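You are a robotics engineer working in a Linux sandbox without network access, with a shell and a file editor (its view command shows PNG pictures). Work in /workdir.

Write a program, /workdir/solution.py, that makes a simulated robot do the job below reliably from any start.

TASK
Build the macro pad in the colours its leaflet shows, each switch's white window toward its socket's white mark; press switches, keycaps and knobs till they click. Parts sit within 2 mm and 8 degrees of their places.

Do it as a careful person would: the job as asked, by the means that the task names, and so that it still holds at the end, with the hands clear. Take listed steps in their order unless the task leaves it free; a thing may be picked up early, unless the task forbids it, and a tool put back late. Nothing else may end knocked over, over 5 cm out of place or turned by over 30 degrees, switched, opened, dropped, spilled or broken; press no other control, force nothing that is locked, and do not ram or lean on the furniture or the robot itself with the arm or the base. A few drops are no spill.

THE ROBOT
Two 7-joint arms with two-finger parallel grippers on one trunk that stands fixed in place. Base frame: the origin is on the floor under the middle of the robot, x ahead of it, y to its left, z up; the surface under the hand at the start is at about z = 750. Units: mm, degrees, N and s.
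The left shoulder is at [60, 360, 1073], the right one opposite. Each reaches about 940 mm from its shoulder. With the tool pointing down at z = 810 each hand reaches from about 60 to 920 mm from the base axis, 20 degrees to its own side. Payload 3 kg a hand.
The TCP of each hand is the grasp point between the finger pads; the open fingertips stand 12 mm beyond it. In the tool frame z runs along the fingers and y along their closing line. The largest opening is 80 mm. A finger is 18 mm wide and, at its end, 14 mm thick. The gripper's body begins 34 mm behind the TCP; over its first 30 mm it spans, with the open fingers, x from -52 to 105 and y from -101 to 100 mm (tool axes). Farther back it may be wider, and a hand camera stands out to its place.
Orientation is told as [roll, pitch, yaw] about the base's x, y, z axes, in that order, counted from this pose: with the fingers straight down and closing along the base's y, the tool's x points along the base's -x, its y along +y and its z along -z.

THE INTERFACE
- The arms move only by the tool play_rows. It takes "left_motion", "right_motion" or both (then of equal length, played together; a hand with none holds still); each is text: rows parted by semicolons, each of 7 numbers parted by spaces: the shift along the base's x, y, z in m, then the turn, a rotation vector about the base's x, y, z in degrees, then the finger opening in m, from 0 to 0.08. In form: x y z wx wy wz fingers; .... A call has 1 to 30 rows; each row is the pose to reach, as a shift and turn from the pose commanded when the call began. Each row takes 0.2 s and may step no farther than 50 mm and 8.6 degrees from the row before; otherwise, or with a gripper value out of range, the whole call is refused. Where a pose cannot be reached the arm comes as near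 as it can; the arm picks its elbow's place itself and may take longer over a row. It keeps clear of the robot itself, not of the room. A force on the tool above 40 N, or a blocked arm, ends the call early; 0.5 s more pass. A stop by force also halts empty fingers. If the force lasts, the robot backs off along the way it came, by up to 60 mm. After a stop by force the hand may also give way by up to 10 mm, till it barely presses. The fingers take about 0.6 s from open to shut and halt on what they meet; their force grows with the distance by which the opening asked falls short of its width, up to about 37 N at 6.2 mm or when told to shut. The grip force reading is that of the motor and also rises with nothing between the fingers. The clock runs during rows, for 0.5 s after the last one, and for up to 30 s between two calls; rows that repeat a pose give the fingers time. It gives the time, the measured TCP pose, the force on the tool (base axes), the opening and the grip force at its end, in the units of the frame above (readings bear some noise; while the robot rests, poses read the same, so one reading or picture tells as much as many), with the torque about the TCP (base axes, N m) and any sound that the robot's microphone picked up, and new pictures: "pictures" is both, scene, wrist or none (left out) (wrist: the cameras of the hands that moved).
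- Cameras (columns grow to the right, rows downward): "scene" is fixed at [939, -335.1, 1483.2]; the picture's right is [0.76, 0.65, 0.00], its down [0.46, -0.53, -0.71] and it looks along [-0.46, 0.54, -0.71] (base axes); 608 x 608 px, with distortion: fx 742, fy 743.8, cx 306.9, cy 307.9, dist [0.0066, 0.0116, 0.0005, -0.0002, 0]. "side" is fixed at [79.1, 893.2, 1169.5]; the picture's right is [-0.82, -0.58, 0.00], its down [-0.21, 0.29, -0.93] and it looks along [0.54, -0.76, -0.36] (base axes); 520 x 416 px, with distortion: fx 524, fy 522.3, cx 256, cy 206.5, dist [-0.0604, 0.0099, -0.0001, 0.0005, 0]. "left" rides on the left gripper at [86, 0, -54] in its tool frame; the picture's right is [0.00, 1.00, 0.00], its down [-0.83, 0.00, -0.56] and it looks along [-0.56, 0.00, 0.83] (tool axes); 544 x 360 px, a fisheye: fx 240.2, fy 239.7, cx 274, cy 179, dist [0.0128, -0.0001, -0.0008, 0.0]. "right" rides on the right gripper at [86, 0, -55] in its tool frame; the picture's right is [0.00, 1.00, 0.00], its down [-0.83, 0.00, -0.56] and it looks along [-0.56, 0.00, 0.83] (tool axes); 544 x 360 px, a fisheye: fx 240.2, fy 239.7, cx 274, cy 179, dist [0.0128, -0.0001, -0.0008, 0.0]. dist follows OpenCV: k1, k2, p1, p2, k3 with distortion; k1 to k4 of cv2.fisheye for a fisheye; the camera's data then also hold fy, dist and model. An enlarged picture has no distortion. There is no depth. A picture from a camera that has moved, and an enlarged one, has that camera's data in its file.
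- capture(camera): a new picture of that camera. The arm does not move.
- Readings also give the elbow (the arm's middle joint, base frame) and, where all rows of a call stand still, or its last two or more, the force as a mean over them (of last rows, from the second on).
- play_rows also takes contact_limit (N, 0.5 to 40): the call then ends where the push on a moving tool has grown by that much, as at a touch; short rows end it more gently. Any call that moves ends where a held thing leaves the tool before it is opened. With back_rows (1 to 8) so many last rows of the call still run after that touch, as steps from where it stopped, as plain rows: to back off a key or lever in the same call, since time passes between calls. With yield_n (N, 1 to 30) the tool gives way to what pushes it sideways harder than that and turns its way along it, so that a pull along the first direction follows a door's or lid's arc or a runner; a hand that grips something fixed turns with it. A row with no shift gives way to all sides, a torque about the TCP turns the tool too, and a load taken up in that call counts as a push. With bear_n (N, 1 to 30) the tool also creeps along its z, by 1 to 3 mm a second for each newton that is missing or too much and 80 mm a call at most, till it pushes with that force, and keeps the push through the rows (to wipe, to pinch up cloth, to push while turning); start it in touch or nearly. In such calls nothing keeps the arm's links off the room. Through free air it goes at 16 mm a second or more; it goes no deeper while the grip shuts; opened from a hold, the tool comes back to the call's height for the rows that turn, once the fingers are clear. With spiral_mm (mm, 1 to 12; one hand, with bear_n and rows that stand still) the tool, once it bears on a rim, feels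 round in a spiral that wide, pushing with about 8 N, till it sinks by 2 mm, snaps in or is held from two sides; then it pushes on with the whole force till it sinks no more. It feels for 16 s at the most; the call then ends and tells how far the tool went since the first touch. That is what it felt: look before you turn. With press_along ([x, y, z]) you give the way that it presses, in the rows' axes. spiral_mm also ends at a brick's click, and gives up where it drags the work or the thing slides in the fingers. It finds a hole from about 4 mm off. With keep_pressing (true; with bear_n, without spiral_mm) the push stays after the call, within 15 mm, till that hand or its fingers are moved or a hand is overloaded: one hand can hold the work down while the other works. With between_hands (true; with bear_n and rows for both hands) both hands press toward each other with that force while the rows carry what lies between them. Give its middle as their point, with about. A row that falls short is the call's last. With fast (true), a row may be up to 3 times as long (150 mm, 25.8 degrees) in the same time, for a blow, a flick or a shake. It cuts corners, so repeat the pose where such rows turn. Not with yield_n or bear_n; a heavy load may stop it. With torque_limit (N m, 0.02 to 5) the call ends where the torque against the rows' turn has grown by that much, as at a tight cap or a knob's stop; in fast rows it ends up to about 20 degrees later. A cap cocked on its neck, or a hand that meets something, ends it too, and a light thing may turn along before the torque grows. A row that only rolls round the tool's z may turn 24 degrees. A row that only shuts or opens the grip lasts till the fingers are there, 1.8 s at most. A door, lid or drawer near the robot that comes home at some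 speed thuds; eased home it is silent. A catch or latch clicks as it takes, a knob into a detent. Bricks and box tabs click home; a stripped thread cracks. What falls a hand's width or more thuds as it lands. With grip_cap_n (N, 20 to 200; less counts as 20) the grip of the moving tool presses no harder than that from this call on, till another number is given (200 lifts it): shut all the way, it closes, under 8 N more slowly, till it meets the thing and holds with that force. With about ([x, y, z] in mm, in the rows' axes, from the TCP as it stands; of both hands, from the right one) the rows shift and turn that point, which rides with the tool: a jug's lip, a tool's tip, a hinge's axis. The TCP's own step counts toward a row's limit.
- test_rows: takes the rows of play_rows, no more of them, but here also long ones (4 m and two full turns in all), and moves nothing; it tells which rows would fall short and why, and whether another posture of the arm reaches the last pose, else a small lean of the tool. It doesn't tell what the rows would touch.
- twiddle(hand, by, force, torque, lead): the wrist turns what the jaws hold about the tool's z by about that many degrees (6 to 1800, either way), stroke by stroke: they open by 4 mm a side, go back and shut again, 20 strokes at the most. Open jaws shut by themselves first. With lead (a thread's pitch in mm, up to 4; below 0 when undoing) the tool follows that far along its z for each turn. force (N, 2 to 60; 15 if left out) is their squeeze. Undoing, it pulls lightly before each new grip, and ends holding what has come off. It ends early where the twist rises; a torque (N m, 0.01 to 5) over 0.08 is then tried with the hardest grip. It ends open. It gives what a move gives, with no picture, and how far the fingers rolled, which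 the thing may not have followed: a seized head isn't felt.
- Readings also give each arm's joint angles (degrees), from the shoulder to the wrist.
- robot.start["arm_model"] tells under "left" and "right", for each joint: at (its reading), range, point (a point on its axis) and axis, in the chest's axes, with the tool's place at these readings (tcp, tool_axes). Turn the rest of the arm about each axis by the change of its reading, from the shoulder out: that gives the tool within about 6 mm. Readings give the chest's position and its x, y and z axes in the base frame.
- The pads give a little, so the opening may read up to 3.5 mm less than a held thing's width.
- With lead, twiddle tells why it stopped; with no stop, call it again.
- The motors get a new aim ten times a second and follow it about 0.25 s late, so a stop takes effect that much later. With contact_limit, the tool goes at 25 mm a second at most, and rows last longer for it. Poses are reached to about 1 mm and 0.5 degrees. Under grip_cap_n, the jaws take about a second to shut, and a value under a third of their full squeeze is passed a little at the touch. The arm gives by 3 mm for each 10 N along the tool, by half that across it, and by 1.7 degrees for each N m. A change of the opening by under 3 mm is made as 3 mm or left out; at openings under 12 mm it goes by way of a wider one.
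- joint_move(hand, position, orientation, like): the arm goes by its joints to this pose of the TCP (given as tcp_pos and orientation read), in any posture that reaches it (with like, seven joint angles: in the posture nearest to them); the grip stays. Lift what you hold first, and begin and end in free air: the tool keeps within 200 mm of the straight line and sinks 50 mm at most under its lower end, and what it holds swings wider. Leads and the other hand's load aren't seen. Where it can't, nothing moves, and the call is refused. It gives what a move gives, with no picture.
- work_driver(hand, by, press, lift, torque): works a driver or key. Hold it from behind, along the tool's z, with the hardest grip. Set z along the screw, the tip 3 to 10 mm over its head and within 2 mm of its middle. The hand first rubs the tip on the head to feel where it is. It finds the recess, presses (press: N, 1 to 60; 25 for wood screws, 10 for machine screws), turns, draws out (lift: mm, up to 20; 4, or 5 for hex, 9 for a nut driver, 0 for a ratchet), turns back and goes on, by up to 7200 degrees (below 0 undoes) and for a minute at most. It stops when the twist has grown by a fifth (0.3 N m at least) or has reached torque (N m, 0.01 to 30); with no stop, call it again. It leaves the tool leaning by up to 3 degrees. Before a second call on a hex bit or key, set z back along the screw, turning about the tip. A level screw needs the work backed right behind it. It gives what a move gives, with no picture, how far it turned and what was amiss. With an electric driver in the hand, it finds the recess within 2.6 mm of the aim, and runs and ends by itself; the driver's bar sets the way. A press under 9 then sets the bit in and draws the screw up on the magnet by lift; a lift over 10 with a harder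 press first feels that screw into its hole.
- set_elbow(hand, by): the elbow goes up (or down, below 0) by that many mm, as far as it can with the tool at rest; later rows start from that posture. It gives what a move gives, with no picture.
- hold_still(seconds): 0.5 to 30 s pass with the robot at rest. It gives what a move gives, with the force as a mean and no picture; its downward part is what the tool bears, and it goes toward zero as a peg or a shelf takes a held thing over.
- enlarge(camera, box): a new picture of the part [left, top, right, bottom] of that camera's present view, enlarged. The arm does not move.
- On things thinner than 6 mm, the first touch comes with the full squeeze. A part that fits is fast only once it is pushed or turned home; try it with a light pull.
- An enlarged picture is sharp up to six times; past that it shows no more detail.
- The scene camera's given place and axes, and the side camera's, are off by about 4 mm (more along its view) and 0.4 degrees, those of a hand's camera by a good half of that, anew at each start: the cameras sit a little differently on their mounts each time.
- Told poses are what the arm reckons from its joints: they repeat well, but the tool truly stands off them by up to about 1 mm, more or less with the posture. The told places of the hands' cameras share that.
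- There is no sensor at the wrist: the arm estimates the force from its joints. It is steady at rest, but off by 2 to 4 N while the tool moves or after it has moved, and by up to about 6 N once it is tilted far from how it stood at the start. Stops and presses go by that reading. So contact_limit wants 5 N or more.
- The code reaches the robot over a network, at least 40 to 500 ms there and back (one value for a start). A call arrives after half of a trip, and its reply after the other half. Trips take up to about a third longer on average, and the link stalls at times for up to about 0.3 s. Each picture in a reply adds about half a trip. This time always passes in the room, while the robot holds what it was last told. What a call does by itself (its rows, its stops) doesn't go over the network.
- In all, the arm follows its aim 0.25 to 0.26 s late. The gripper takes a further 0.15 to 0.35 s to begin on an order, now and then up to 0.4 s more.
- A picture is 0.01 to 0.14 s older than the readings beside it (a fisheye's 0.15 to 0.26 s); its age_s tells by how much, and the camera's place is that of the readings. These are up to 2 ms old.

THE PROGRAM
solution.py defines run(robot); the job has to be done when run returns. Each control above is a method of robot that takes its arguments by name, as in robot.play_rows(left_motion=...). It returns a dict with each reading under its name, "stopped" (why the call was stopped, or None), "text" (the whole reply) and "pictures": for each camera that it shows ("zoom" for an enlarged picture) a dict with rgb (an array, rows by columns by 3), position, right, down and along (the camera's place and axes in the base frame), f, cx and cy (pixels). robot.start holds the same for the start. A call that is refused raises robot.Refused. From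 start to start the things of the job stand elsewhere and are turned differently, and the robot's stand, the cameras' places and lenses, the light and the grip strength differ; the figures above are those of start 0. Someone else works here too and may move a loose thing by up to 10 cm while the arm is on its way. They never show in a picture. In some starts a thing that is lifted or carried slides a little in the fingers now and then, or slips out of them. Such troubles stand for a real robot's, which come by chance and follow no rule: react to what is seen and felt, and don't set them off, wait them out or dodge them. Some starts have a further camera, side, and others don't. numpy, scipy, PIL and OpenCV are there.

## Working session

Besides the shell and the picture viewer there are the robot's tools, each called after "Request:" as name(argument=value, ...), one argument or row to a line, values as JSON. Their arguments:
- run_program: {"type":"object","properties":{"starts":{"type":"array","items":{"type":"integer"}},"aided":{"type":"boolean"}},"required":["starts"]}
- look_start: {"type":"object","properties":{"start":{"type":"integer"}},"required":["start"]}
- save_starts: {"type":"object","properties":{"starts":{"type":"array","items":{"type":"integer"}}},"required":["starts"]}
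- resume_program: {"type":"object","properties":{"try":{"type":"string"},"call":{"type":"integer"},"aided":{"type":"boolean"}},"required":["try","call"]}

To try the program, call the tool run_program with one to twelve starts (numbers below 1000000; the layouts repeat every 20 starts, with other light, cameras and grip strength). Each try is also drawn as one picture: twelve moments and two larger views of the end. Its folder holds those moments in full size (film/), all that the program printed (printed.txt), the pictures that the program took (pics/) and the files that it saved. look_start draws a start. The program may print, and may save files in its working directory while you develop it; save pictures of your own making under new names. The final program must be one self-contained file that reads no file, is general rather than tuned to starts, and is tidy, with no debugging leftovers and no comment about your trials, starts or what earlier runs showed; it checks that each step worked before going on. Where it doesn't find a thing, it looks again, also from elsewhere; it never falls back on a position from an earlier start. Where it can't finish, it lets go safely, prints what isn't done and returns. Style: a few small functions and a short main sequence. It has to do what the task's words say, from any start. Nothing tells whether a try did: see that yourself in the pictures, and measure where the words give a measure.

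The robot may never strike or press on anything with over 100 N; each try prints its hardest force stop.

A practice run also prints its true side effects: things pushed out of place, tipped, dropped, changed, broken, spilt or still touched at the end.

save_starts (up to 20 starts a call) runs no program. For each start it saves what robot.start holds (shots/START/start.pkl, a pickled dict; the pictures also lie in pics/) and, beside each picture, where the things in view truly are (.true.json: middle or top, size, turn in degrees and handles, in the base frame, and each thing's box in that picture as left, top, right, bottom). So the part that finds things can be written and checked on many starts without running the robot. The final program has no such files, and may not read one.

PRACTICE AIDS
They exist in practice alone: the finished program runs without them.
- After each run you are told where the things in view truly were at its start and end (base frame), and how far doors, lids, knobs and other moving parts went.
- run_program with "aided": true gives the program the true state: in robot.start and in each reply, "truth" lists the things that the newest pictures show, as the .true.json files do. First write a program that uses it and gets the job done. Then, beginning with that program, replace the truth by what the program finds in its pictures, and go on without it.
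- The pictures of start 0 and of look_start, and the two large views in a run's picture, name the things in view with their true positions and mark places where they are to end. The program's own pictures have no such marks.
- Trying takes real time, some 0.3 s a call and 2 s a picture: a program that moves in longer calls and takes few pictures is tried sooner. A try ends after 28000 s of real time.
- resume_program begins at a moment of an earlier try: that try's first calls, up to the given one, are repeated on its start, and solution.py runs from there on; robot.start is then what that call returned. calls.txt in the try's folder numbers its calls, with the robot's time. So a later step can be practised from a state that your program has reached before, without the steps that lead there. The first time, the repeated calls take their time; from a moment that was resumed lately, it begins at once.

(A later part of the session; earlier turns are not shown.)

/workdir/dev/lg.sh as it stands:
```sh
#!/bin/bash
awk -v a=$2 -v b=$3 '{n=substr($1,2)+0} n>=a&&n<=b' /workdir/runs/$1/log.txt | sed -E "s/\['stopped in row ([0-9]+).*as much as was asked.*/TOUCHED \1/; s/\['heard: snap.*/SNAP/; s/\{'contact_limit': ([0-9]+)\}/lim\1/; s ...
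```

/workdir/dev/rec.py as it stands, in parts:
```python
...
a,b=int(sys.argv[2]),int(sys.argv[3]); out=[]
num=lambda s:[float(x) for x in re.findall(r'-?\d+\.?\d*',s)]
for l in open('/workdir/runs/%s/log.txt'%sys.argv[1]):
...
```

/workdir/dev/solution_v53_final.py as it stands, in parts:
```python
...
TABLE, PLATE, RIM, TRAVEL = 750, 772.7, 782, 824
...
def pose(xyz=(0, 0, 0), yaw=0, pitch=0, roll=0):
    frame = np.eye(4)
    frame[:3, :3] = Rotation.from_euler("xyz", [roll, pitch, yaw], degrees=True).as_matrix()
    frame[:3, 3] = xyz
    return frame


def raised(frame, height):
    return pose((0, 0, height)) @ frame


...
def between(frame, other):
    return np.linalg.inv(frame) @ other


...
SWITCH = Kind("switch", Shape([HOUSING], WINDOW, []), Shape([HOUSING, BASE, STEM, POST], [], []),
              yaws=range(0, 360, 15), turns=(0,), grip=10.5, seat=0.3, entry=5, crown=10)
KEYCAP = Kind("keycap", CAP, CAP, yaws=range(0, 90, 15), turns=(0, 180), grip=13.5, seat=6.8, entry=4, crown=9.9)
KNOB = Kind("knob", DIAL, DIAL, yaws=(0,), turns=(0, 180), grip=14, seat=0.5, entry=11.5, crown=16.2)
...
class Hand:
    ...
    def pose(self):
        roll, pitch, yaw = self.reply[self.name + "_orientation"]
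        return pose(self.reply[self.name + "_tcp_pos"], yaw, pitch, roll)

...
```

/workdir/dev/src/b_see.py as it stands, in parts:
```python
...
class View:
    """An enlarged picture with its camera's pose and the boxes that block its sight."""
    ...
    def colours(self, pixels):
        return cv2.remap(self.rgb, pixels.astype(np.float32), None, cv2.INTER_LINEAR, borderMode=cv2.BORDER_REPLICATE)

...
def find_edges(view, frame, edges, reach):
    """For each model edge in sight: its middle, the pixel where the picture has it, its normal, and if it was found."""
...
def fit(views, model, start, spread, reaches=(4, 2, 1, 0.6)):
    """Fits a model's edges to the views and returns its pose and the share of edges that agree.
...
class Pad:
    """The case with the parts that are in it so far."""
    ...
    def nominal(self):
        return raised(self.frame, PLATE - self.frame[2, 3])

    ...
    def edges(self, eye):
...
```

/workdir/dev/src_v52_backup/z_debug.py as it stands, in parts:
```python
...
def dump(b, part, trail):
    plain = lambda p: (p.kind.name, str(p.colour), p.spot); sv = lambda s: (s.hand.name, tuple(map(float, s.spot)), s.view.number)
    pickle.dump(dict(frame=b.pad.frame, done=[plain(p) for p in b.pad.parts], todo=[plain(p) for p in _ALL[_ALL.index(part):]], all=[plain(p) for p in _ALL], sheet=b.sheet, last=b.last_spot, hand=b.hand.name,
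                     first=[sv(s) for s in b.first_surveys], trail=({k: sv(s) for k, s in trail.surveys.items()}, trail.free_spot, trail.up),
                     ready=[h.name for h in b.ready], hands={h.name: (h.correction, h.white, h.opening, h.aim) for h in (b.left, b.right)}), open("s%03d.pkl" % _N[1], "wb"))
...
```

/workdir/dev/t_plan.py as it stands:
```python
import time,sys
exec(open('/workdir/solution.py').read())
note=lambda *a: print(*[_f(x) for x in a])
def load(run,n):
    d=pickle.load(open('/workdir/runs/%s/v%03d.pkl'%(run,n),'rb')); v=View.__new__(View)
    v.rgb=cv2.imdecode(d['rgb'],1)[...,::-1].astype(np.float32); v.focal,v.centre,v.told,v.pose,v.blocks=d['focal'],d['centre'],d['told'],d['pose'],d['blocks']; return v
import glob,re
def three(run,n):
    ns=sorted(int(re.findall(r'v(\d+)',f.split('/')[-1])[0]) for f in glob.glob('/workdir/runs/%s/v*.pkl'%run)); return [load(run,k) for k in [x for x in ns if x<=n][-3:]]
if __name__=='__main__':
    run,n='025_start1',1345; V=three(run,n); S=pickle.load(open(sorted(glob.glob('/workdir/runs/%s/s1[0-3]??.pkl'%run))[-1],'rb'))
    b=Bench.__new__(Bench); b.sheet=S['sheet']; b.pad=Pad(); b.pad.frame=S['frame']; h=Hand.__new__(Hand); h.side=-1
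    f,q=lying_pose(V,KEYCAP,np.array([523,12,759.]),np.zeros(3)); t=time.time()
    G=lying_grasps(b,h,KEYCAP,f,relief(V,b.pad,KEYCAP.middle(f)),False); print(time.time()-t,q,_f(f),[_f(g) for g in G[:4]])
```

View /workdir/dev/m.png

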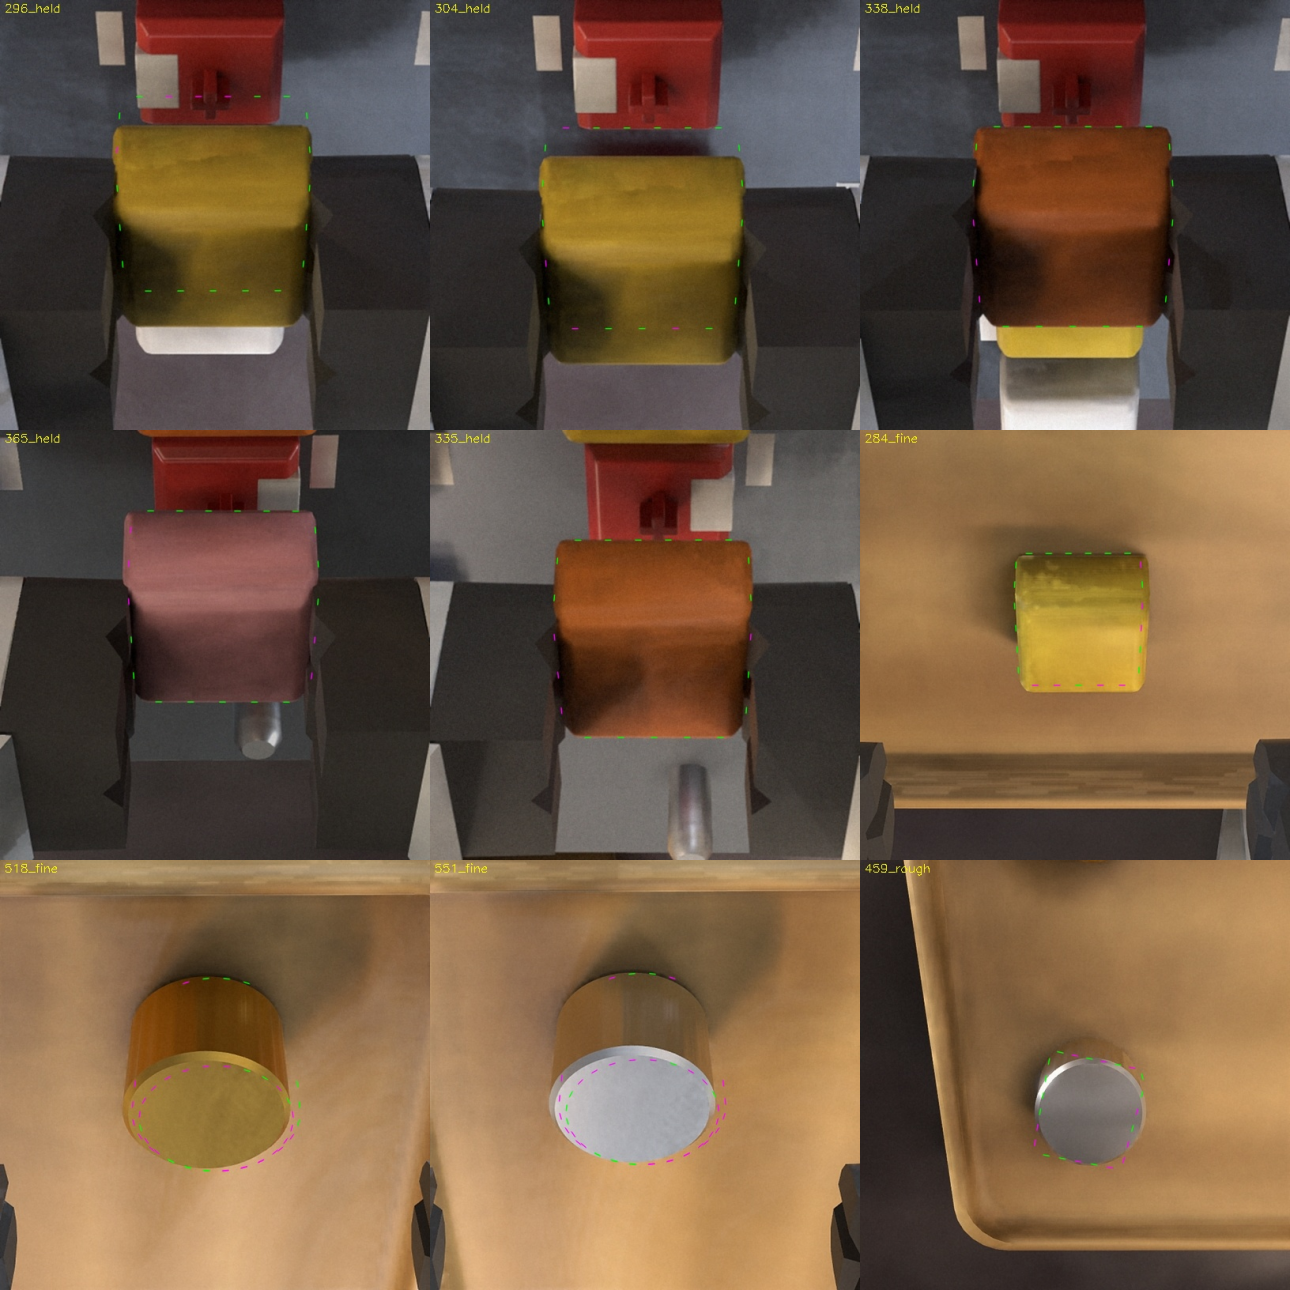

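```bash
cd /workdir/dev && grep -h calibrate ../runs/031_start222/log.txt; grep -h calibrate ../runs/031_*/log.txt | awk '{print $3,$10,$11,$12,$13,$14}' | tr '\n' ';' | cut -c1-1200; echo; sed -n 1,30p t_any.py; ./lg.sh 031_start222 512 576 150 | grep -v "^#[0-9]*\. \|option"
```

```text
#14 calibrate right [612.79 35.05 772.67|r0.0 p0.0 y-0.3] 0.81 [-0.31 -1.2   0.73]
#23 calibrate left [611.80 35.77 773.16|r0.0 p0.0 y-0.9] 0.89 [ 2.64  1.31 -0.48]
left [-0.39 2.08 -2.42]  ;right [-0.22 1.3 1.38]  ;left [ 0.67 -2.63 -1.99] ;right [-0.31 -1.2 0.73]  ;left [ 2.64 1.31 -0.48] ;right [-1.31 3.8 10.43]  ;right [-1.08 0.21 0.15]  ;left [ 0.43 -1.98 2.07] ;right [ 0.79 0.93 -0.93] ;left [ 0.73 0.33 -3. ];left [-5.03 0.94 -5.62]  ;right [-0.2 0.16 -0.4 ] ;left [-2.05 3.01 1.84]  ;right [ 1.22 -1.75 1.52] ;left [-1.62 -0.56 1.33]  ;right [3.82 3.35 2.44]  ;left [-0.35 0.9 -1.39]  ;right [ 2.07 -3.53 -6.39] ;left [ 1.58 -1.1 0.1 ];right [-0.03 2.69 1.28]  ;left [-1.48 -1.06 0.66]  ;right [ 0.99 -0.57 -4.19] ;left [-2.29 -0.29 2.47]  ;

from t_up import *
R=[]
for run,n,Y,part,q,t in studies(sys.argv[2:]):
    if q<.45 or part.kind.name not in sys.argv[1] or (run=='028_start3' and n>900) or (run=='028_start7' and 700<n<2826): continue
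    V=three(run,n); f,q2=any_pose(V,Y['white'],part,Y['ray'],np.zeros(3)); tilt=int(np.degrees(np.arccos(min(f[2,2],1))))
    if part.kind is KNOB: print(run[9:],n,'q%.2f tilt %d top-yaw %d'%(q2,tilt,np.degrees(np.arctan2(f[1,2],f[0,2]))%360),KNOB.middle(f).round())
    elif t: R.append((part.kind.name,int(t.get('tilt') or 0),tilt,int(100*q2),'%s:%d'%(run[9:],n)))
print(len(R),[r for r in sorted(R) if abs(r[1]-r[2])>7])
#513 sightings gold trays [(55, 626, -279)]
#515 rough [621.83 -280.58 775.44|r0.0 p0.0 y0.0] 0.72
#518 fine [622.0 -280.57 775.28|r0.0 p0.0 y90.0] 0.54
#522 held [-0.27 0.37 -14.32|r-0.1 p0.0 y0.2] 21.1
#525 track [613.9 33.31 771.49|r0.0 p0.0 y0.6] 0.87
#527 in hand [-0.1 -0.42 -0.57|r0.0 p-1.0 y0.0] 0.87 21.1
#530 TOUCH knob 2.42 [-0.67 0.4 2.41|r-0.0 p0.1 y0.2] 21.1
#534 TOUCH knob 2.52 [0.42 -0.61 2.53|r0.1 p0.1 y0.2] 21.1
#538 PRESS knob 14 False 1.81
#539 PRESS knob 22 False 1.11
#540 PRESS knob 27 True 0.41
#541 ===== silver knob (58, -22)
#544 find_pad [616.16 34.36 774.1|r0.0 p0.0 y0.1] 0.83
#546 sightings silver trays [(90, 770, -119), (89, 677, -280), (70, 721, -153), (60, 742, -156), (52, 718, -105), (47, 727, -468)]
#548 rough [673.38 -281.24 776.16|r0.0 p0.0 y0.0] 0.79
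#551 fine [673.79 -281.28 775.25|r0.0 p0.0 y90.0] 0.58
#556 held [-0.2 -0.44 -13.65|r-0.2 p0.1 y0.2] 21.1
#559 track [614.34 33.12 772.24|r0.0 p0.0 y0.2] 0.85
#561 in hand [0.02 -0.13 -0.29|r-0.0 p-0.6 y0.0] 0.86 21.1
#563 TOUCH knob 10.12 [-0.37 0.3 10.12|r0.3 p0.1 y-0.0] 21.1
#566 TOUCH knob 10.02 [-0.27 0.1 10.02|r-0.1 p-0.0 y0.1] 21.1
#570 TOUCH knob 9.82 [0.23 -0.5 9.82|r-0.1 p-0.1 y0.1] 21.1
#574 TOUCH knob 2.32 [-0.69 0.6 2.31|r-0.1 p-0.1 y-0.0] 21.1
```

```bash
cd /workdir/dev && ./lg.sh 031_start222 0 24 170; grep -h "calibrate" ../runs/0[23]*/log.txt | sed -E 's/.*\] ([0-9.]+) \[.*/\1/' | sort | uniq -c | tr '\n' ' '; cat t_up.py | head -30; cat base.py | head -20
```

```text
#1. r [419.4 -449.4 1020.1|r-0.0 p-0.1 y-0.1] err [-0.6  0.6  0.1] gap 80.0 F [0.9, 0.3, 1.0]  
#2. l [559.5 110.5 1029.8|r0.1 p20.0 y0.1] err [-0.5  0.5 -0.2] gap 80.0 F [-1.6, 1.7, -1.1]  
#3 find_pad [610.41 33.27 772.62|r0.0 p0.0 y-1.1] 0.93
#4. l [590.8 33.5 930.3|r0.0 p-30.0 y0.0] err [0.42 0.21 0.3 ] gap 80.0 F [0.3, 0.5, -0.4]  
#5 printed switch [0.15 0.25]
#5 printed keycap [0.05 0.03 0.03 0.06 0.11 0.18 0.12 0.11]
#5 printed knob [0.27 0.13]
#6. l [419.3 450.8 1020.1|r-0.1 p0.2 y0.1] err [-0.7  0.8  0.1] gap 80.0 F [-1.2, 0.2, -1.5]  
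#7. r [600.3 34.0 842.9|r0.1 p-0.1 y-44.8] err [-0.08  0.52  0.2 ] gap 80.0 F [-0.4, 0.8, 2.3]  
#9. r [620.1 33.7 883.4|r-0.1 p29.9 y-0.2] err [-0.28  0.22  0.7 ] gap 80.0 F [0.9, -0.9, 0.3]  
#11. r [561.0 34.0 843.1|r0.1 p-15.0 y0.2] err [0.62 0.52 0.4 ] gap 80.0 F [-0.6, 0.1, 0.7]  
#13. r [599.9 33.7 842.6|r0.0 p0.1 y90.2] err [-0.48  0.22 -0.1 ] gap 80.0 F [0.4, -0.3, 2.3]  
#14 calibrate right [612.79 35.05 772.67|r0.0 p0.0 y-0.3] 0.81 [-0.31 -1.2   0.73]
#15. r [420.3 -449.7 1020.4|r-0.1 p-0.1 y-0.0] err [0.3 0.3 0.4] gap 80.0 F [-0.4, 0.6, 0.8]  
#16. l [602.3 35.1 842.6|r0.1 p0.0 y44.8] err [-0.49 -0.   -0.07] gap 80.0 F [-0.6, 0.5, 0.4]  
#18. l [622.8 35.0 882.9|r-0.1 p30.0 y0.0] err [ 0.01 -0.1   0.23] gap 80.0 F [-2.3, 1.6, -2.8]  
#20. l [562.8 35.6 842.7|r0.0 p-15.0 y-0.1] err [0.01 0.5  0.03] gap 80.0 F [-0.9, -1.2, 0.1]  
#22. l [603.2 35.4 843.0|r0.1 p0.1 y-90.0] err [0.41 0.3  0.33] gap 80.0 F [-0.7, 0.2, -1.4]  
#23 calibrate left [611.8 35.77 773.16|r0.0 p0.0 y-0.9] 0.89 [ 2.64  1.31 -0.48]
#24. l [559.4 110.3 1030.4|r-0.1 p20.0 y-0.2] err [-0.6  0.3  0.4] gap 80.0 F [-1.5, 0.6, -2.9]  
      1 0.04       1 0.07       1 0.08       1 0.09       1 0.15       1 0.75       2 0.79       2 0.80       3 0.81       1 0.83       1 0.84       5 0.85       6 0.86       3 0.87       4 0.88      14 0.89      11 0.90      19 0.91      15 0.92       5 0.93       3 0.94       2 0.95 from t_plan import *
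K=dict(switch=SWITCH,keycap=KEYCAP,knob=KNOB)
def studies(runs):
    for d in sorted(sum([glob.glob('/workdir/runs/%s_start*'%r) for r in runs],[])):
        run=d.split('/')[-1]
        Q={int(l.split()[0][1:]):float(l.split(']')[1].split()[0]) for l in open(d+'/log.txt') if ' LYING ' in l}
        for n in sorted(Q):
            Y=pickle.load(open(d+'/y%03d.pkl'%n,'rb')); part=Part(K[Y['part'][0]],*Y['part'][1:]); m=part.kind.middle(Y['found'])
            T=pickle.load(open(d+'/v%03d.pkl'%n,'rb'))['truth'] or []
            T=[t for t in T if part.colour in t['name'] and part.kind.name in t['name'] and np.linalg.norm(np.array(t['centre'])-m)<10]
            yield run,n,Y,part,Q[n],(T[0] if T else None)
if __name__=='__main__':
    R=[]
    for run,n,Y,part,q,t in studies(sys.argv[1:]):
        kind=part.kind; V=three(run,n); f=Y['found']; m=kind.middle(f)
        s,qs=fit_standing(V,kind,pose(m-(0,0,kind.top/2),yaw_of(f)),[m[2]-kind.top/2],kind.yaws)
        col=V[0].flat(pose(m),7)[0].mean((0,1))/Y['white']
        R.append((kind.name,int(t.get('tilt') or 0) if t else -1,int(np.degrees(np.arccos(min(f[2,2],1)))),int(100*q),int(100*qs),int(hollow(V[0],s,kind)),'%s:%d'%(run[9:],n),[int(100*colour_cost(col,kind,c)) for c in [part.colour]+([c for c in COLOURS['switch'] if c!=part.colour] if kind is SWITCH else [])]))
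    pickle.dump(R,open('up.pkl','wb'))
    for k in K:
        for up in (1,0):
            print(k,'upright' if up else 'not'); print('  '+' '.join('T%d/t%d:q%d,s%d%s%s'%(r[1],r[2],r[3],r[4],'h'*r[5],str(r[7]).replace(' ','')) for r in sorted(R) if r[0]==k and (0<=r[1]<4)==up))
import numpy as np, cv2, pickle
from scipy.spatial.transform import Rotation as Rot
R0=np.diag([-1.,1,-1])
def rz(a): return Rot.from_euler('z',a,degrees=True).as_matrix()
def ry(a): return Rot.from_euler('y',a,degrees=True).as_matrix()
def rx(a): return Rot.from_euler('x',a,degrees=True).as_matrix()
class Arm:
    def __init__(s,robot,name):
        s.r=robot; s.n=name; s.last=robot.start; s.sync(); s.gap=min(80,s.last[name+'_finger_gap']+0.1)
    def meas(s):
        return np.array(s.last[s.n+'_tcp_pos'],float), Rot.from_euler('xyz',s.last[s.n+'_orientation'],degrees=True).as_matrix()
    def sync(s): s.p,s.R=s.meas()
    def go(s,p=None,R=None,gap=None,step=45,hold=0,**kw):
        p=s.p if p is None else np.array(p,float); R=s.R if R is None else R; gap=s.gap if gap is None else gap
        d=p-s.p; w=Rot.from_matrix(R@s.R.T).as_rotvec(degrees=True)
        n=int(max(1,np.ceil(np.linalg.norm(d)/step),np.ceil(np.linalg.norm(w)/8)))
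        rows=[np.r_[d*min(k,n)/n/1000,w*min(k,n)/n,gap/1000] for k in range(1,n+1+hold)]
        s.last=s.r.play_rows(**{s.n+'_motion':';'.join(' '.join('%.6f'%v for v in r) for r in rows)},**kw)
        s.p,s.R,s.gap=p,R,gap
        if s.last['stopped'] or 'bear_n' in kw or np.linalg.norm(s.meas()[0]-s.p)>3: s.sync()
```

```bash
cd /workdir/dev && head -24 t_plan.py; cat > t_cal2.py <<'E'
from t_plan import *
import re
for f in sorted(glob.glob('/workdir/runs/0[23]*_start*/log.txt')):
    run=f.split('/')[3]
    for l in open(f):
        m=re.match(r'#(\d+) calibrate (\w+) \[(\S+) (\S+) (\S+)\|r\S+ p\S+ y(\S+)\] (\S+)',l)
        if not m or not .5<float(m[7])<.845: continue
        n=int(m[1]); out=[]
        for spread,reaches in (([5,5,.14,0,0,3,4,4,4,.3,.3,.3],(7,5,3,1.5,.8)),([5,5,.14,0,0,3,4,4,4,.3,.3,.3],(7,5,3,2,1.5,1.2,.8,.8)),([5,5,.14,0,0,3,4,4,4,1,1,1],(7,5,3,2,1.5,1.2,.8,.8))):
            V=[]
            for k in (n-6,n-4,n-2,n):
                D=pickle.load(open('/workdir/runs/%s/v%03d.pkl'%(run,k),'rb')); v=View.__new__(View); v.rgb=cv2.imdecode(D['rgb'],1)[...,::-1].astype(np.float32); v.focal,v.centre,v.told,v.blocks=D['focal'],D['centre'],D['told'],D['blocks']; v.pose=v.told.copy(); V.append(v)
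            pad=Pad(); pad.frame=pose((float(m[3]),float(m[4]),PLATE),float(m[6]))
            fr,q=fit(V,pad,pad.nominal(),spread,reaches); c=between(V[0].told,V[0].pose)
            each=[fit([v],pad,fr,[3,3,3,0,0,3],(2,1.2,.8)) for v in V]
            out.append('q%.2f t%s r%s | %s'%(q,c[:3,3].round(1),Rotation.from_matrix(c[:3,:3]).as_rotvec(degrees=True).round(2),' '.join(str((e[0]-fr)[:3,3].round(1)) for e in each)))
        print(run,m[2],m[7]); print('   '+'\n   '.join(out))
E
python t_cal2.py 2>&1 | cut -c1-170 | head -60
```

```text
import time,sys
exec(open('/workdir/solution.py').read())
note=lambda *a: print(*[_f(x) for x in a])
def load(run,n):
    d=pickle.load(open('/workdir/runs/%s/v%03d.pkl'%(run,n),'rb')); v=View.__new__(View)
    v.rgb=cv2.imdecode(d['rgb'],1)[...,::-1].astype(np.float32); v.focal,v.centre,v.told,v.pose,v.blocks=d['focal'],d['centre'],d['told'],d['pose'],d['blocks']; return v
import glob,re
def three(run,n):
    ns=sorted(int(re.findall(r'v(\d+)',f.split('/')[-1])[0]) for f in glob.glob('/workdir/runs/%s/v*.pkl'%run)); return [load(run,k) for k in [x for x in ns if x<=n][-3:]]
if __name__=='__main__':
    run,n='025_start1',1345; V=three(run,n); S=pickle.load(open(sorted(glob.glob('/workdir/runs/%s/s1[0-3]??.pkl'%run))[-1],'rb'))
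    b=Bench.__new__(Bench); b.sheet=S['sheet']; b.pad=Pad(); b.pad.frame=S['frame']; h=Hand.__new__(Hand); h.side=-1
    f,q=lying_pose(V,KEYCAP,np.array([523,12,759.]),np.zeros(3)); t=time.time()
    G=lying_grasps(b,h,KEYCAP,f,relief(V,b.pad,KEYCAP.middle(f)),False); print(time.time()-t,q,_f(f),[_f(g) for g in G[:4]])
020_start3 right 0.80
   q0.80 t[0.6 2.7 1.8] r[ 0.11  0.28 -0.16] | [-0.1  0.1  0.2] [ 0.  -0.1 -0.1] [-0.4  1.2  0.4] [-0.   0.1 -0.2]
   q0.80 t[0.6 2.7 1.8] r[ 0.11  0.28 -0.16] | [-0.1  0.1  0.2] [ 0.  -0.1 -0.1] [-0.4  1.2  0.4] [-0.   0.1 -0.2]
   q0.80 t[0.6 2.7 1.8] r[ 0.12  0.29 -0.19] | [-0.1  0.1  0.2] [ 0.  -0.1 -0.1] [-0.4  1.2  0.4] [-0.   0.1 -0.2]
021_start3 right 0.81
   q0.81 t[0.8 2.4 1.6] r[-0.05  0.16  0.11] | [-0.2  0.2  0.4] [-0.  -0.1 -0.2] [-0.4  0.5  0.7] [-0.   0.1 -0.2]
   q0.81 t[0.8 2.4 1.6] r[-0.05  0.16  0.1 ] | [-0.2  0.2  0.4] [-0.  -0.1 -0.2] [-0.4  0.5  0.7] [-0.   0.1 -0.2]
   q0.81 t[0.7 2.4 1.6] r[-0.05  0.17  0.12] | [-0.2  0.2  0.3] [-0.  -0.1 -0.2] [-0.4  0.5  0.7] [-0.   0.1 -0.2]
022_start115 right 0.83
   q0.83 t[1.3 1.7 0.5] r[ 0.39  0.28 -0.24] | [-0.  -0.1 -0.1] [ 0.2 -0.  -0.2] [ 0.2  0.4 -0.6] [-0.1 -0.2  0.3]
   q0.83 t[1.3 1.7 0.5] r[ 0.39  0.28 -0.24] | [-0.  -0.1 -0.1] [ 0.2 -0.  -0.2] [ 0.2  0.4 -0.6] [-0.1 -0.2  0.3]
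   q0.83 t[1.3 1.8 0.4] r[ 0.41  0.29 -0.32] | [-0.  -0.1 -0.1] [ 0.2 -0.  -0.2] [ 0.2  0.4 -0.6] [-0.1 -0.2  0.3]
025_start10 right 0.84
   q0.84 t[ 0.7  1.  -7. ] r[ 0.01  0.43 -0.27] | [-0.1  0.   0.2] [ 0.  -0.  -0.2] [-0.7  0.6  0.4] [ 0. -0.  0.]
   q0.84 t[ 0.7  1.  -7. ] r[ 0.01  0.43 -0.26] | [-0.1  0.   0.2] [ 0.  -0.  -0.2] [-0.7  0.6  0.4] [ 0. -0.  0.]
   q0.84 t[ 0.6  1.  -7. ] r[ 0.01  0.45 -0.3 ] | [-0.1  0.   0.2] [ 0.  -0.  -0.2] [-0.8  0.6  0.4] [ 0. -0.  0.]
025_start3 right 0.81
   q0.81 t[1.1 2.8 1.5] r[0.14 0.07 0.15] | [-0.3  0.2  0.5] [ 0.  -0.1 -0.3] [-0.6  0.6  0.5] [-0.   0.1 -0.2]
   q0.82 t[1.1 2.8 1.5] r[0.14 0.08 0.15] | [-0.3  0.2  0.5] [ 0.  -0.1 -0.3] [-0.6  0.6  0.5] [-0.   0.  -0.1]
   q0.82 t[1.  2.9 1.5] r[0.15 0.08 0.19] | [-0.2  0.2  0.4] [ 0.  -0.1 -0.3] [-0.6  0.6  0.5] [-0.   0.  -0.1]
028_start3 right 0.79
   q0.79 t[1.  2.3 1.6] r[-0.09  0.05  0.34] | [-0.2  0.2  0.5] [-0.  -0.1 -0.2] [-0.7  0.7  0.6] [-0.   0.2 -0.3]
   q0.79 t[1.  2.3 1.5] r[-0.1   0.05  0.36] | [-0.2  0.2  0.5] [-0.  -0.1 -0.1] [-0.7  0.7  0.6] [-0.   0.1 -0.3]
   q0.79 t[1.  2.2 1.6] r[-0.11  0.06  0.46] | [-0.1  0.2  0.4] [-0.  -0.1 -0.1] [-0.7  0.7  0.6] [-0.   0.1 -0.3]
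031_start222 right 0.81
   q0.80 t[-0.3 -1.2  0.7] r[-0.13  0.25 -0.39] | [0.1 0.1 0.2] [-0.   0.   0.1] [-1.4 -0.1  0.2] [0.  0.2 0.1]
   q0.81 t[-0.3 -1.2  0.8] r[-0.14  0.25 -0.36] | [0.1 0.1 0.2] [-0.   0.   0.1] [-1.4 -0.1  0.2] [0.  0.2 0.2]
   q0.81 t[-0.3 -1.3  0.8] r[-0.15  0.26 -0.44] | [0.1 0.1 0.2] [-0.   0.   0.1] [-1.4 -0.1  0.2] [0.  0.2 0.1]
031_start227 right 0.80
   q0.80 t[ 1.2 -1.8  1.5] r[-0.09  0.01  0.06] | [-0.   0.1  0.3] [-0.  -0.  -0.3] [-0.1  1.   0.6] [ 0.   0.  -0.1]
   q0.80 t[ 1.2 -1.8  1.5] r[-0.1   0.01  0.06] | [-0.   0.1  0.3] [ 0.  -0.  -0.3] [-0.1  1.   0.6] [ 0.   0.  -0.1]
   q0.80 t[ 1.2 -1.8  1.5] r[-0.11  0.02  0.08] | [-0.   0.1  0.3] [ 0.  -0.  -0.3] [-0.1  1.   0.6] [ 0.   0.  -0.1]
031_start228 left 0.79
   q0.78 t[-0.4  0.9 -1.4] r[ 0.11  0.27 -0.23] | [ 0.1 -0.  -0.2] [ 0.1 -0.1 -0.4] [ 0.4  0.6 -0.3] [-0.   0.1  0.2]
   q0.79 t[-0.4  0.9 -1.4] r[ 0.11  0.26 -0.23] | [ 0.1 -0.  -0.2] [ 0.1 -0.1 -0.4] [ 0.4  0.6 -0.3] [-0.   0.1  0.2]
   q0.79 t[-0.4  0.9 -1.4] r[ 0.12  0.28 -0.29] | [ 0.1 -0.  -0.2] [ 0.1 -0.1 -0.4] [ 0.4  0.6 -0.3] [-0.1  0.1  0.2]
031_start231 right 0.75
   q0.74 t[ 0.9 -0.6 -4.2] r[-0.59  0.15  0.74] | [-0.3  0.3  0.7] [-0.  -0.1 -0.4] [-0.3  0.3  0.9] [-0.   0.1 -0.3]
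   q0.75 t[ 0.9 -0.6 -4.2] r[-0.6   0.16  0.77] | [-0.3  0.3  0.8] [-0.  -0.1 -0.3] [-0.3  0.4  1. ] [-0.   0.1 -0.3]
   q0.75 t[ 0.9 -0.9 -4.1] r[-0.67  0.17  1.05] | [-0.3  0.3  0.7] [-0.  -0.1 -0.3] [-0.6  0.4  1.2] [-0.   0.1 -0.2]
```

```bash
cd /workdir/dev && cat > t_held.py <<'E'
from t_plan import *
import re
K=dict(switch=SWITCH,keycap=KEYCAP,knob=KNOB); num=lambda s:[float(x) for x in re.findall(r'-?\d+\.?\d*',s)]
R=[]
def power(view,frame,model):
    P,F,N,ok=find_edges(view,frame,model.edges(between(frame,view.pose)[:3,3]),.8)
    n=N/np.linalg.norm(N,axis=1,keepdims=True)**2*.5
    c=view.colours(np.stack([F+n,F-n],1)); return np.median(np.linalg.norm(np.log((c[:,0]+15)/(c[:,1]+15)),axis=1)), np.minimum(np.linalg.norm(np.log((c[:,0]+15)/(c[:,1]+15)),axis=1),.3).mean()
for f in sorted(glob.glob('/workdir/runs/0[23]*_start*/log.txt')):
    run=f.split('/')[3]; L=open(f).read().splitlines()
    if run<'021': continue
    for i,l in enumerate(L):
        if '=====' in l: kind=K[l.split()[3]]; col=l.split()[2]
        if ' in hand ' not in l: continue
        n=int(l.split()[0][1:]); d=num(l.split('hand')[1])
        try: fr=pickle.load(open('/workdir/runs/%s/f%03d_held.pkl'%(run,n),'rb'))
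        except Exception: continue
        start=fr@np.linalg.inv(pose(d[:3],d[5],d[4],d[3])); v=load(run,n)
        t=[num(x.split(kind.name)[1])[0] for x in L[i+1:i+6] if ' TOUCH ' in x]
        fits=[fit([v],kind.standing,raised(start,-s),[.3,.3,1,0,.7],(1.2,.8)) for s in (0,1.5,3,4.5,6)]
        R.append((run,n,col,kind.name,d[2],t[0] if t else None,[(between(start,a)[2,3],q,*power(v,a,kind.standing)) for a,q in fits]))
pickle.dump(R,open('held.pkl','wb'))
E
time python t_held.py; python - <<'E'
import pickle,numpy as np
R=pickle.load(open('/workdir/dev/held.pkl','rb')); print(len(R))
close=0
for run,n,col,k,z,t,F in R:
    b=max(F,key=lambda f:f[1]); o=[f for f in F if abs(f[0]-b[0])>1.5]
    if not o: continue
    s=max(o,key=lambda f:f[1])
    if b[1]-s[1]<.06 or abs(b[0])>1.3: print(run[4:],n,col,k,'used %.1f touch'%z,t,'| best z%.1f q%.2f m%.2f p%.3f'%b,'| next z%.1f q%.2f m%.2f p%.3f'%s)
E
```

```text
872
start1 468 white keycap used -0.1 touch 1.71 | best z-0.2 q0.76 m1.07 p0.285 | next z-3.0 q0.73 m0.35 p0.232
start3 383 white keycap used 0.3 touch 1.89 | best z0.3 q0.76 m1.03 p0.282 | next z-2.1 q0.72 m0.28 p0.224
start3 1014 green keycap used 0.8 touch 2.12 | best z0.8 q0.73 m0.87 p0.300 | next z-1.3 q0.69 m0.34 p0.234
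start3 1930 black keycap used 0.0 touch 0.61 | best z0.0 q0.74 m0.93 p0.271 | next z-2.5 q0.73 m0.24 p0.204
start7 1054 white keycap used -0.3 touch 1.72 | best z-0.3 q0.68 m0.79 p0.286 | next z-4.4 q0.64 m0.31 p0.219
start100 301 yellow keycap used 0.5 touch 1.56 | best z0.5 q0.70 m0.89 p0.300 | next z-2.0 q0.68 m0.87 p0.249
start100 375 green keycap used -2.4 touch 1.34 | best z-2.4 q0.75 m0.84 p0.300 | next z-5.9 q0.70 m0.41 p0.230
start100 450 black keycap used -5.0 touch -1.52 | best z-5.0 q0.81 m0.24 p0.194 | next z-2.6 q0.78 m1.20 p0.300
start106 349 green keycap used -0.1 touch -0.8 | best z-0.2 q0.64 m0.80 p0.300 | next z-2.6 q0.62 m0.38 p0.225
start106 428 black keycap used -0.9 touch 0.58 | best z-0.9 q0.83 m1.08 p0.300 | next z-2.6 q0.78 m0.41 p0.244
start109 404 teal keycap used 0.3 touch 1.84 | best z0.3 q0.69 m0.73 p0.300 | next z-2.0 q0.66 m0.92 p0.250
start109 429 purple keycap used -2.0 touch 1.27 | best z-2.0 q0.88 m0.86 p0.300 | next z-3.9 q0.74 m0.41 p0.238
start112 388 teal keycap used 0.0 touch 1.71 | best z0.0 q0.75 m0.86 p0.300 | next z-2.8 q0.69 m0.65 p0.211
start113 234 white keycap used -2.6 touch -1.34 | best z-2.6 q0.71 m0.48 p0.211 | next z0.3 q0.68 m0.60 p0.298
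start114 238 white keycap used 0.2 touch 1.2 | best z0.2 q0.81 m0.66 p0.268 | next z-2.3 q0.75 m0.47 p0.218
start114 290 orange keycap used 0.7 touch 1.69 | best z0.7 q0.81 m0.91 p0.300 | next z-1.3 q0.81 m0.41 p0.241
start114 384 purple keycap used 0.2 touch 1.29 | best z0.2 q0.78 m0.77 p0.300 | next z-2.1 q0.72 m0.43 p0.254
start115 287 orange keycap used -1.5 touch -0.38 | best z-1.5 q0.65 m0.57 p0.232 | next z0.5 q0.64 m1.06 p0.300
start115 313 pink keycap used -0.4 touch 0.56 | best z-0.4 q0.62 m0.72 p0.266 | next z-2.6 q0.61 m0.13 p0.178
start115 363 teal keycap used -1.3 touch -0.15 | best z-3.8 q0.68 m0.47 p0.241 | next z-1.3 q0.67 m0.79 p0.300
start115 387 purple keycap used 0.0 touch 1.27 | best z0.4 q0.69 m0.88 p0.300 | next z-2.0 q0.66 m0.61 p0.236
start115 440 gold knob used -1.8 touch 1.62 | best z-1.8 q0.88 m0.68 p0.293 | next z-3.9 q0.55 m0.34 p0.191
start116 297 yellow keycap used 0.3 touch 1.45 | best z0.3 q0.64 m0.97 p0.300 | next z-1.9 q0.63 m0.48 p0.253
start116 343 pink keycap used -1.5 touch -0.65 | best z-1.7 q0.73 m0.53 p0.238 | next z0.9 q0.62 m0.55 p0.290
start117 273 yellow keycap used 0.2 touch 1.59 | best z0.2 q0.75 m1.01 p0.300 | next z-1.6 q0.70 m0.54 p0.248
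start117 298 orange keycap used 0.4 touch 2.03 | best z0.4 q0.75 m0.97 p0.300 | next z-2.4 q0.72 m0.25 p0.214
start117 324 pink keycap used 1.2 touch 1.69 | best z1.2 q0.69 m0.60 p0.300 | next z-1.2 q0.68 m0.82 p0.211
start118 366 teal keycap used -2.3 touch 0.95 | best z-2.3 q0.84 m0.77 p0.286 | next z-5.9 q0.59 m0.66 p0.222
start118 412 black keycap used -2.7 touch 1.09 | best z-2.7 q0.88 m0.96 p0.300 | next z-7.1 q0.43 m0.34 p0.217
start119 235 white keycap used -2.5 touch -0.91 | best z-2.3 q0.66 m0.34 p0.219 | next z-0.5 q0.65 m1.21 p0.290
start11 2654 yellow keycap used -0.2 touch 9.03 | best z-0.2 q0.81 m1.25 p0.292 | next z-2.5 q0.79 m0.62 p0.247
start11 2677 yellow keycap used -1.8 touch 6.98 | best z-1.8 q0.80 m0.53 p0.236 | next z0.4 q0.79 m1.07 p0.293
start11 2719 yellow keycap used 0.1 touch 9.96 | best z0.1 q0.73 m1.03 p0.293 | next z-4.3 q0.68 m0.25 p0.233
start11 2744 yellow keycap used -2.9 touch 6.97 | best z-2.8 q0.79 m0.53 p0.228 | next z-0.0 q0.73 m1.02 p0.293
start11 2769 yellow keycap used -1.6 touch 4.84 | best z-2.4 q0.68 m0.24 p0.216 | next z-0.1 q0.64 m0.68 p0.255
start11 2838 yellow keycap used -1.5 touch 10.31 | best z-1.5 q0.82 m0.87 p0.292 | next z-4.2 q0.70 m0.26 p0.214
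start11 2863 yellow keycap used -0.1 touch 9.26 | best z-0.1 q0.79 m1.05 p0.293 | next z-2.9 q0.76 m0.19 p0.211
start11 2907 yellow keycap used 0.1 touch 8.88 | best z0.1 q0.80 m1.02 p0.294 | next z-2.7 q0.75 m0.44 p0.225
start11 2992 yellow keycap used -2.1 touch 8.05 | best z-2.1 q0.81 m1.01 p0.291 | next z-4.7 q0.66 m0.29 p0.217
start11 3119 pink keycap used -2.8 touch -1.26 | best z-2.9 q0.80 m0.29 p0.223 | next z-0.1 q0.79 m0.89 p0.299
start11 5153 purple keycap used -0.1 touch 1.0 | best z0.0 q0.73 m0.75 p0.300 | next z-4.4 q0.70 m0.22 p0.201
start3 532 teal keycap used 0.5 touch 1.62 | best z0.5 q0.73 m0.54 p0.278 | next z-1.7 q0.72 m0.34 p0.221
start4 2631 pink keycap used -2.5 touch -1.59 | best z-0.9 q0.71 m1.31 p0.270 | next z-2.5 q0.68 m0.26 p0.198
start5 2942 pink keycap used 0.7 touch 2.61 | best z0.7 q0.67 m1.02 p0.292 | next z-1.1 q0.65 m0.85 p0.244
start5 2969 green keycap used -0.7 touch 0.3 | best z-2.7 q0.63 m0.33 p0.213 | next z-0.7 q0.63 m0.92 p0.285
start7 500 green keycap used -1.8 touch 1.63 | best z-1.8 q0.80 m0.73 p0.300 | next z-4.2 q0.65 m0.30 p0.228
start7 550 purple keycap used 0.2 touch 1.5 | best z0.2 q0.77 m0.60 p0.300 | next z-1.8 q0.71 m0.41 p0.220
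start1 908 yellow keycap used -1.5 touch 1.03 | best z-1.5 q0.81 m1.19 p0.300 | next z-4.6 q0.60 m0.34 p0.235
start5 306 yellow keycap used 0.4 touch 1.63 | best z0.4 q0.75 m1.05 p0.298 | next z-1.7 q0.69 m0.79 p0.234
start5 331 orange keycap used 0.3 touch 1.7 | best z0.3 q0.68 m0.74 p0.298 | next z-1.3 q0.65 m0.60 p0.228
start11 328 white keycap used -0.3 touch 1.22 | best z-0.3 q0.72 m0.66 p0.293 | next z-2.8 q0.69 m0.65 p0.217
start11 356 yellow keycap used 0.5 touch 1.54 | best z0.5 q0.78 m0.98 p0.295 | next z-1.8 q0.75 m0.62 p0.226
start11 432 pink keycap used -0.6 touch 1.7 | best z-0.6 q0.78 m0.84 p0.295 | next z-4.9 q0.72 m0.28 p0.205
start11 481 teal keycap used 0.2 touch 1.19 | best z0.2 q0.74 m0.64 p0.271 | next z-1.9 q0.68 m0.51 p0.244
start11 507 purple keycap used -1.7 touch -0.62 | best z0.5 q0.71 m0.61 p0.283 | next z-1.6 q0.70 m0.32 p0.229
start11 560 black keycap used -0.3 touch 0.68 | best z-0.3 q0.71 m0.77 p0.288 | next z-2.8 q0.68 m0.26 p0.225
start2 968 silver knob used -2.0 touch 1.01 | best z-2.0 q0.86 m0.47 p0.265 | next z0.3 q0.44 m0.07 p0.149
start3 180 red switch used -0.1 touch 1.7 | best z-0.1 q0.53 m0.87 p0.240 | next z-2.1 q0.49 m0.79 p0.243
start3 576 yellow keycap used 0.8 touch 1.81 | best z0.8 q0.78 m0.88 p0.299 | next z-1.1 q0.75 m0.64 p0.250
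start6 495 yellow keycap used -2.2 touch -1.19 | best z0.4 q0.68 m1.00 p0.300 | next z-2.3 q0.64 m0.25 p0.196
start7 2877 teal keycap used -3.2 touch 1.44 | best z-3.2 q0.79 m0.96 p0.300 | next z-0.4 q0.69 m0.53 p0.237
start8 361 white keycap used -0.6 touch -0.03 | best z-0.6 q0.72 m0.87 p0.262 | next z-6.2 q0.69 m0.14 p0.174
start8 467 pink keycap used -1.8 touch -0.68 | best z-1.8 q0.79 m0.66 p0.239 | next z0.3 q0.71 m0.58 p0.276
start8 520 green keycap used -2.2 touch -2.0 | best z-2.2 q0.74 m0.26 p0.220 | next z-4.1 q0.68 m0.42 p0.234
start8 528 green keycap used -1.6 touch -3.14 | best z-1.6 q0.75 m0.39 p0.226 | next z0.3 q0.69 m0.78 p0.243
start8 535 green keycap used 0.1 touch -3.09 | best z-1.8 q0.72 m0.38 p0.229 | next z0.1 q0.69 m0.70 p0.241
start8 541 green keycap used 0.1 touch -2.36 | best z0.1 q0.69 m0.74 p0.245 | next z-2.3 q0.65 m0.37 p0.214
start8 653 purple keycap used -2.5 touch -2.24 | best z-2.5 q0.83 m0.22 p0.203 | next z0.3 q0.69 m0.74 p0.289
start8 661 purple keycap used -1.5 touch -3.06 | best z-1.4 q0.70 m0.68 p0.250 | next z-3.9 q0.57 m0.12 p0.154
start8 667 purple keycap used -1.8 touch -2.73 | best z-1.8 q0.75 m0.69 p0.234 | next z0.5 q0.67 m0.72 p0.224
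start8 673 purple keycap used 1.1 touch -2.83 | best z1.1 q0.65 m0.59 p0.259 | next z-6.2 q0.62 m0.10 p0.144
start9 413 yellow keycap used -2.2 touch -1.43 | best z-2.3 q0.78 m0.39 p0.254 | next z0.7 q0.61 m0.90 p0.300
start9 440 orange keycap used 0.2 touch 1.14 | best z0.2 q0.76 m0.96 p0.300 | next z-2.8 q0.72 m0.47 p0.221
start3 157 pink keycap used -4.1 touch -2.58 | best z-0.2 q0.78 m0.86 p0.289 | next z-4.1 q0.78 m0.18 p0.191
start3 165 pink keycap used -6.1 touch -2.88 | best z-6.1 q0.72 m0.22 p0.183 | next z0.2 q0.71 m0.43 p0.220
start3 173 pink keycap used -0.0 touch -3.06 | best z-0.0 q0.64 m0.19 p0.168 | next z-4.7 q0.58 m0.10 p0.131
start3 181 pink keycap used -0.2 touch -2.69 | best z-0.2 q0.61 m0.20 p0.175 | next z-4.9 q0.56 m0.09 p0.128
start224 281 white keycap used 0.3 touch 1.2 | best z0.3 q0.75 m1.26 p0.300 | next z-2.0 q0.69 m0.80 p0.238
start224 306 yellow keycap used -1.0 touch -0.6 | best z-1.0 q0.69 m1.36 p0.265 | next z-2.5 q0.69 m0.57 p0.206
start226 365 pink keycap used -4.7 touch 0.9 | best z-4.7 q0.71 m0.42 p0.283 | next z-0.7 q0.54 m0.23 p0.195
start226 577 purple keycap used -2.6 touch 1.8 | best z-2.6 q0.80 m0.60 p0.296 | next z-5.8 q0.63 m0.36 p0.206
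start227 285 white keycap used -0.3 touch 0.2 | best z-0.5 q0.74 m0.50 p0.260 | next z-2.2 q0.69 m0.53 p0.206
start229 281 white keycap used -0.3 touch 1.09 | best z-0.3 q0.75 m1.05 p0.293 | next z-2.5 q0.73 m0.33 p0.225
start229 308 yellow keycap used 0.3 touch 1.69 | best z-2.9 q0.76 m0.49 p0.232 | next z0.3 q0.75 m0.80 p0.300
start229 335 orange keycap used -1.7 touch 1.03 | best z-1.7 q0.76 m0.76 p0.300 | next z-3.8 q0.67 m0.97 p0.246
start230 296 yellow keycap used -4.0 touch -2.76 | best z-3.9 q0.76 m0.31 p0.194 | next z-2.4 q0.71 m0.56 p0.263
start230 338 orange keycap used 0.2 touch 1.58 | best z0.2 q0.75 m0.99 p0.300 | next z-5.8 q0.71 m0.41 p0.208
start231 351 white keycap used -1.5 touch -0.23 | best z-1.5 q0.74 m0.25 p0.210 | next z0.3 q0.74 m0.97 p0.293
start231 378 yellow keycap used 0.5 touch 1.71 | best z0.5 q0.77 m1.13 p0.281 | next z-1.3 q0.72 m0.88 p0.265
start231 406 orange keycap used -0.4 touch 1.01 | best z-0.4 q0.79 m0.87 p0.295 | next z-4.3 q0.77 m0.27 p0.224
start231 431 pink keycap used -0.1 touch 1.05 | best z-0.1 q0.80 m1.05 p0.293 | next z-2.7 q0.79 m0.34 p0.239
real	0m27.761s
user	0m26.578s
sys	0m0.523s
```

```bash
cd /workdir/dev && python - <<'E'
import pickle,numpy as np
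np.set_printoptions(suppress=True,precision=2,linewidth=200)
R=pickle.load(open('/workdir/dev/held.pkl','rb'))
for kind in ('switch','keycap','knob'):
  for w in (0,2,4,8,100):
    A=[];Q=[];bad=[]
    for run,n,col,k,z,t,F in R:
        if k!=kind or t is None or t-z>5 or (run=='025_start11' and 2600<n<3050): continue
        b=max(F,key=lambda f:f[1]+w*f[3]); a=t+b[0]-z; A.append(a); Q.append(b[1])
        if a<-.5 : bad.append('%s:%d(%.1f)'%(run[:3]+run[9:],n,a))
    print(kind,w,len(A),np.percentile(A,[0,1,5,50,95,100]),'q',np.percentile(Q,[0,1,5]),len(bad),bad if w in(4,100) else '')
E
```

```text
switch 0 373 [-0.11  0.22  0.63  1.45  2.86  5.32] q [0.53 0.71 0.76] 0 
switch 2 373 [-0.11  0.22  0.63  1.45  2.86  5.32] q [0.53 0.71 0.76] 0 
switch 4 373 [-0.11  0.22  0.63  1.45  2.86  5.32] q [0.53 0.71 0.76] 0 []
switch 8 373 [-0.11  0.22  0.63  1.45  2.86  5.32] q [0.53 0.71 0.76] 0 
switch 100 373 [-0.11  0.23  0.62  1.45  2.86  5.32] q [0.41 0.7  0.75] 0 []
keycap 0 368 [-5.03 -2.93 -1.42  1.43  2.08  4.4 ] q [0.61 0.64 0.69] 26 
keycap 2 368 [-5.03 -2.91  0.08  1.45  2.11  4.4 ] q [0.61 0.62 0.68] 14 
keycap 4 368 [-3.12 -2.76  0.47  1.46  2.11  4.4 ] q [0.54 0.62 0.68] 11 ['022106:349(-0.8)', '0288:528(-1.2)', '0288:535(-3.1)', '0288:541(-2.4)', '0288:661(-3.0)', '0288:667(-2.7)', '0288:673(-2.8)', '0303:173(-3.1)', '0303:181(-2.7)', '031230:304(-2.1)', '031230:312(-1.9)']
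keycap 8 368 [-3.12 -2.74  0.46  1.46  2.11  4.4 ] q [0.54 0.62 0.67] 11 
keycap 100 368 [-7.11 -2.91  0.46  1.45  2.11  4.4 ] q [0.5  0.6  0.65] 11 ['022106:349(-0.8)', '0288:528(-1.2)', '0288:535(-3.1)', '0288:541(-2.4)', '0288:661(-3.0)', '0288:667(-2.2)', '0288:673(-2.8)', '0303:173(-3.1)', '0303:181(-2.7)', '031230:304(-7.1)', '031230:312(-1.9)']
knob 0 83 [-0.36 -0.28  0.29  0.94  1.66  2.42] q [0.82 0.82 0.84] 0 
knob 2 83 [-0.36 -0.28  0.29  0.94  1.66  2.42] q [0.82 0.82 0.84] 0 
knob 4 83 [-0.36 -0.28  0.29  0.94  1.66  2.42] q [0.82 0.82 0.84] 0 []
knob 8 83 [-0.36 -0.28  0.29  0.94  1.66  2.42] q [0.82 0.82 0.84] 0 
knob 100 83 [-0.36 -0.28  0.29  0.94  1.66  2.42] q [0.77 0.81 0.84] 0 []
```

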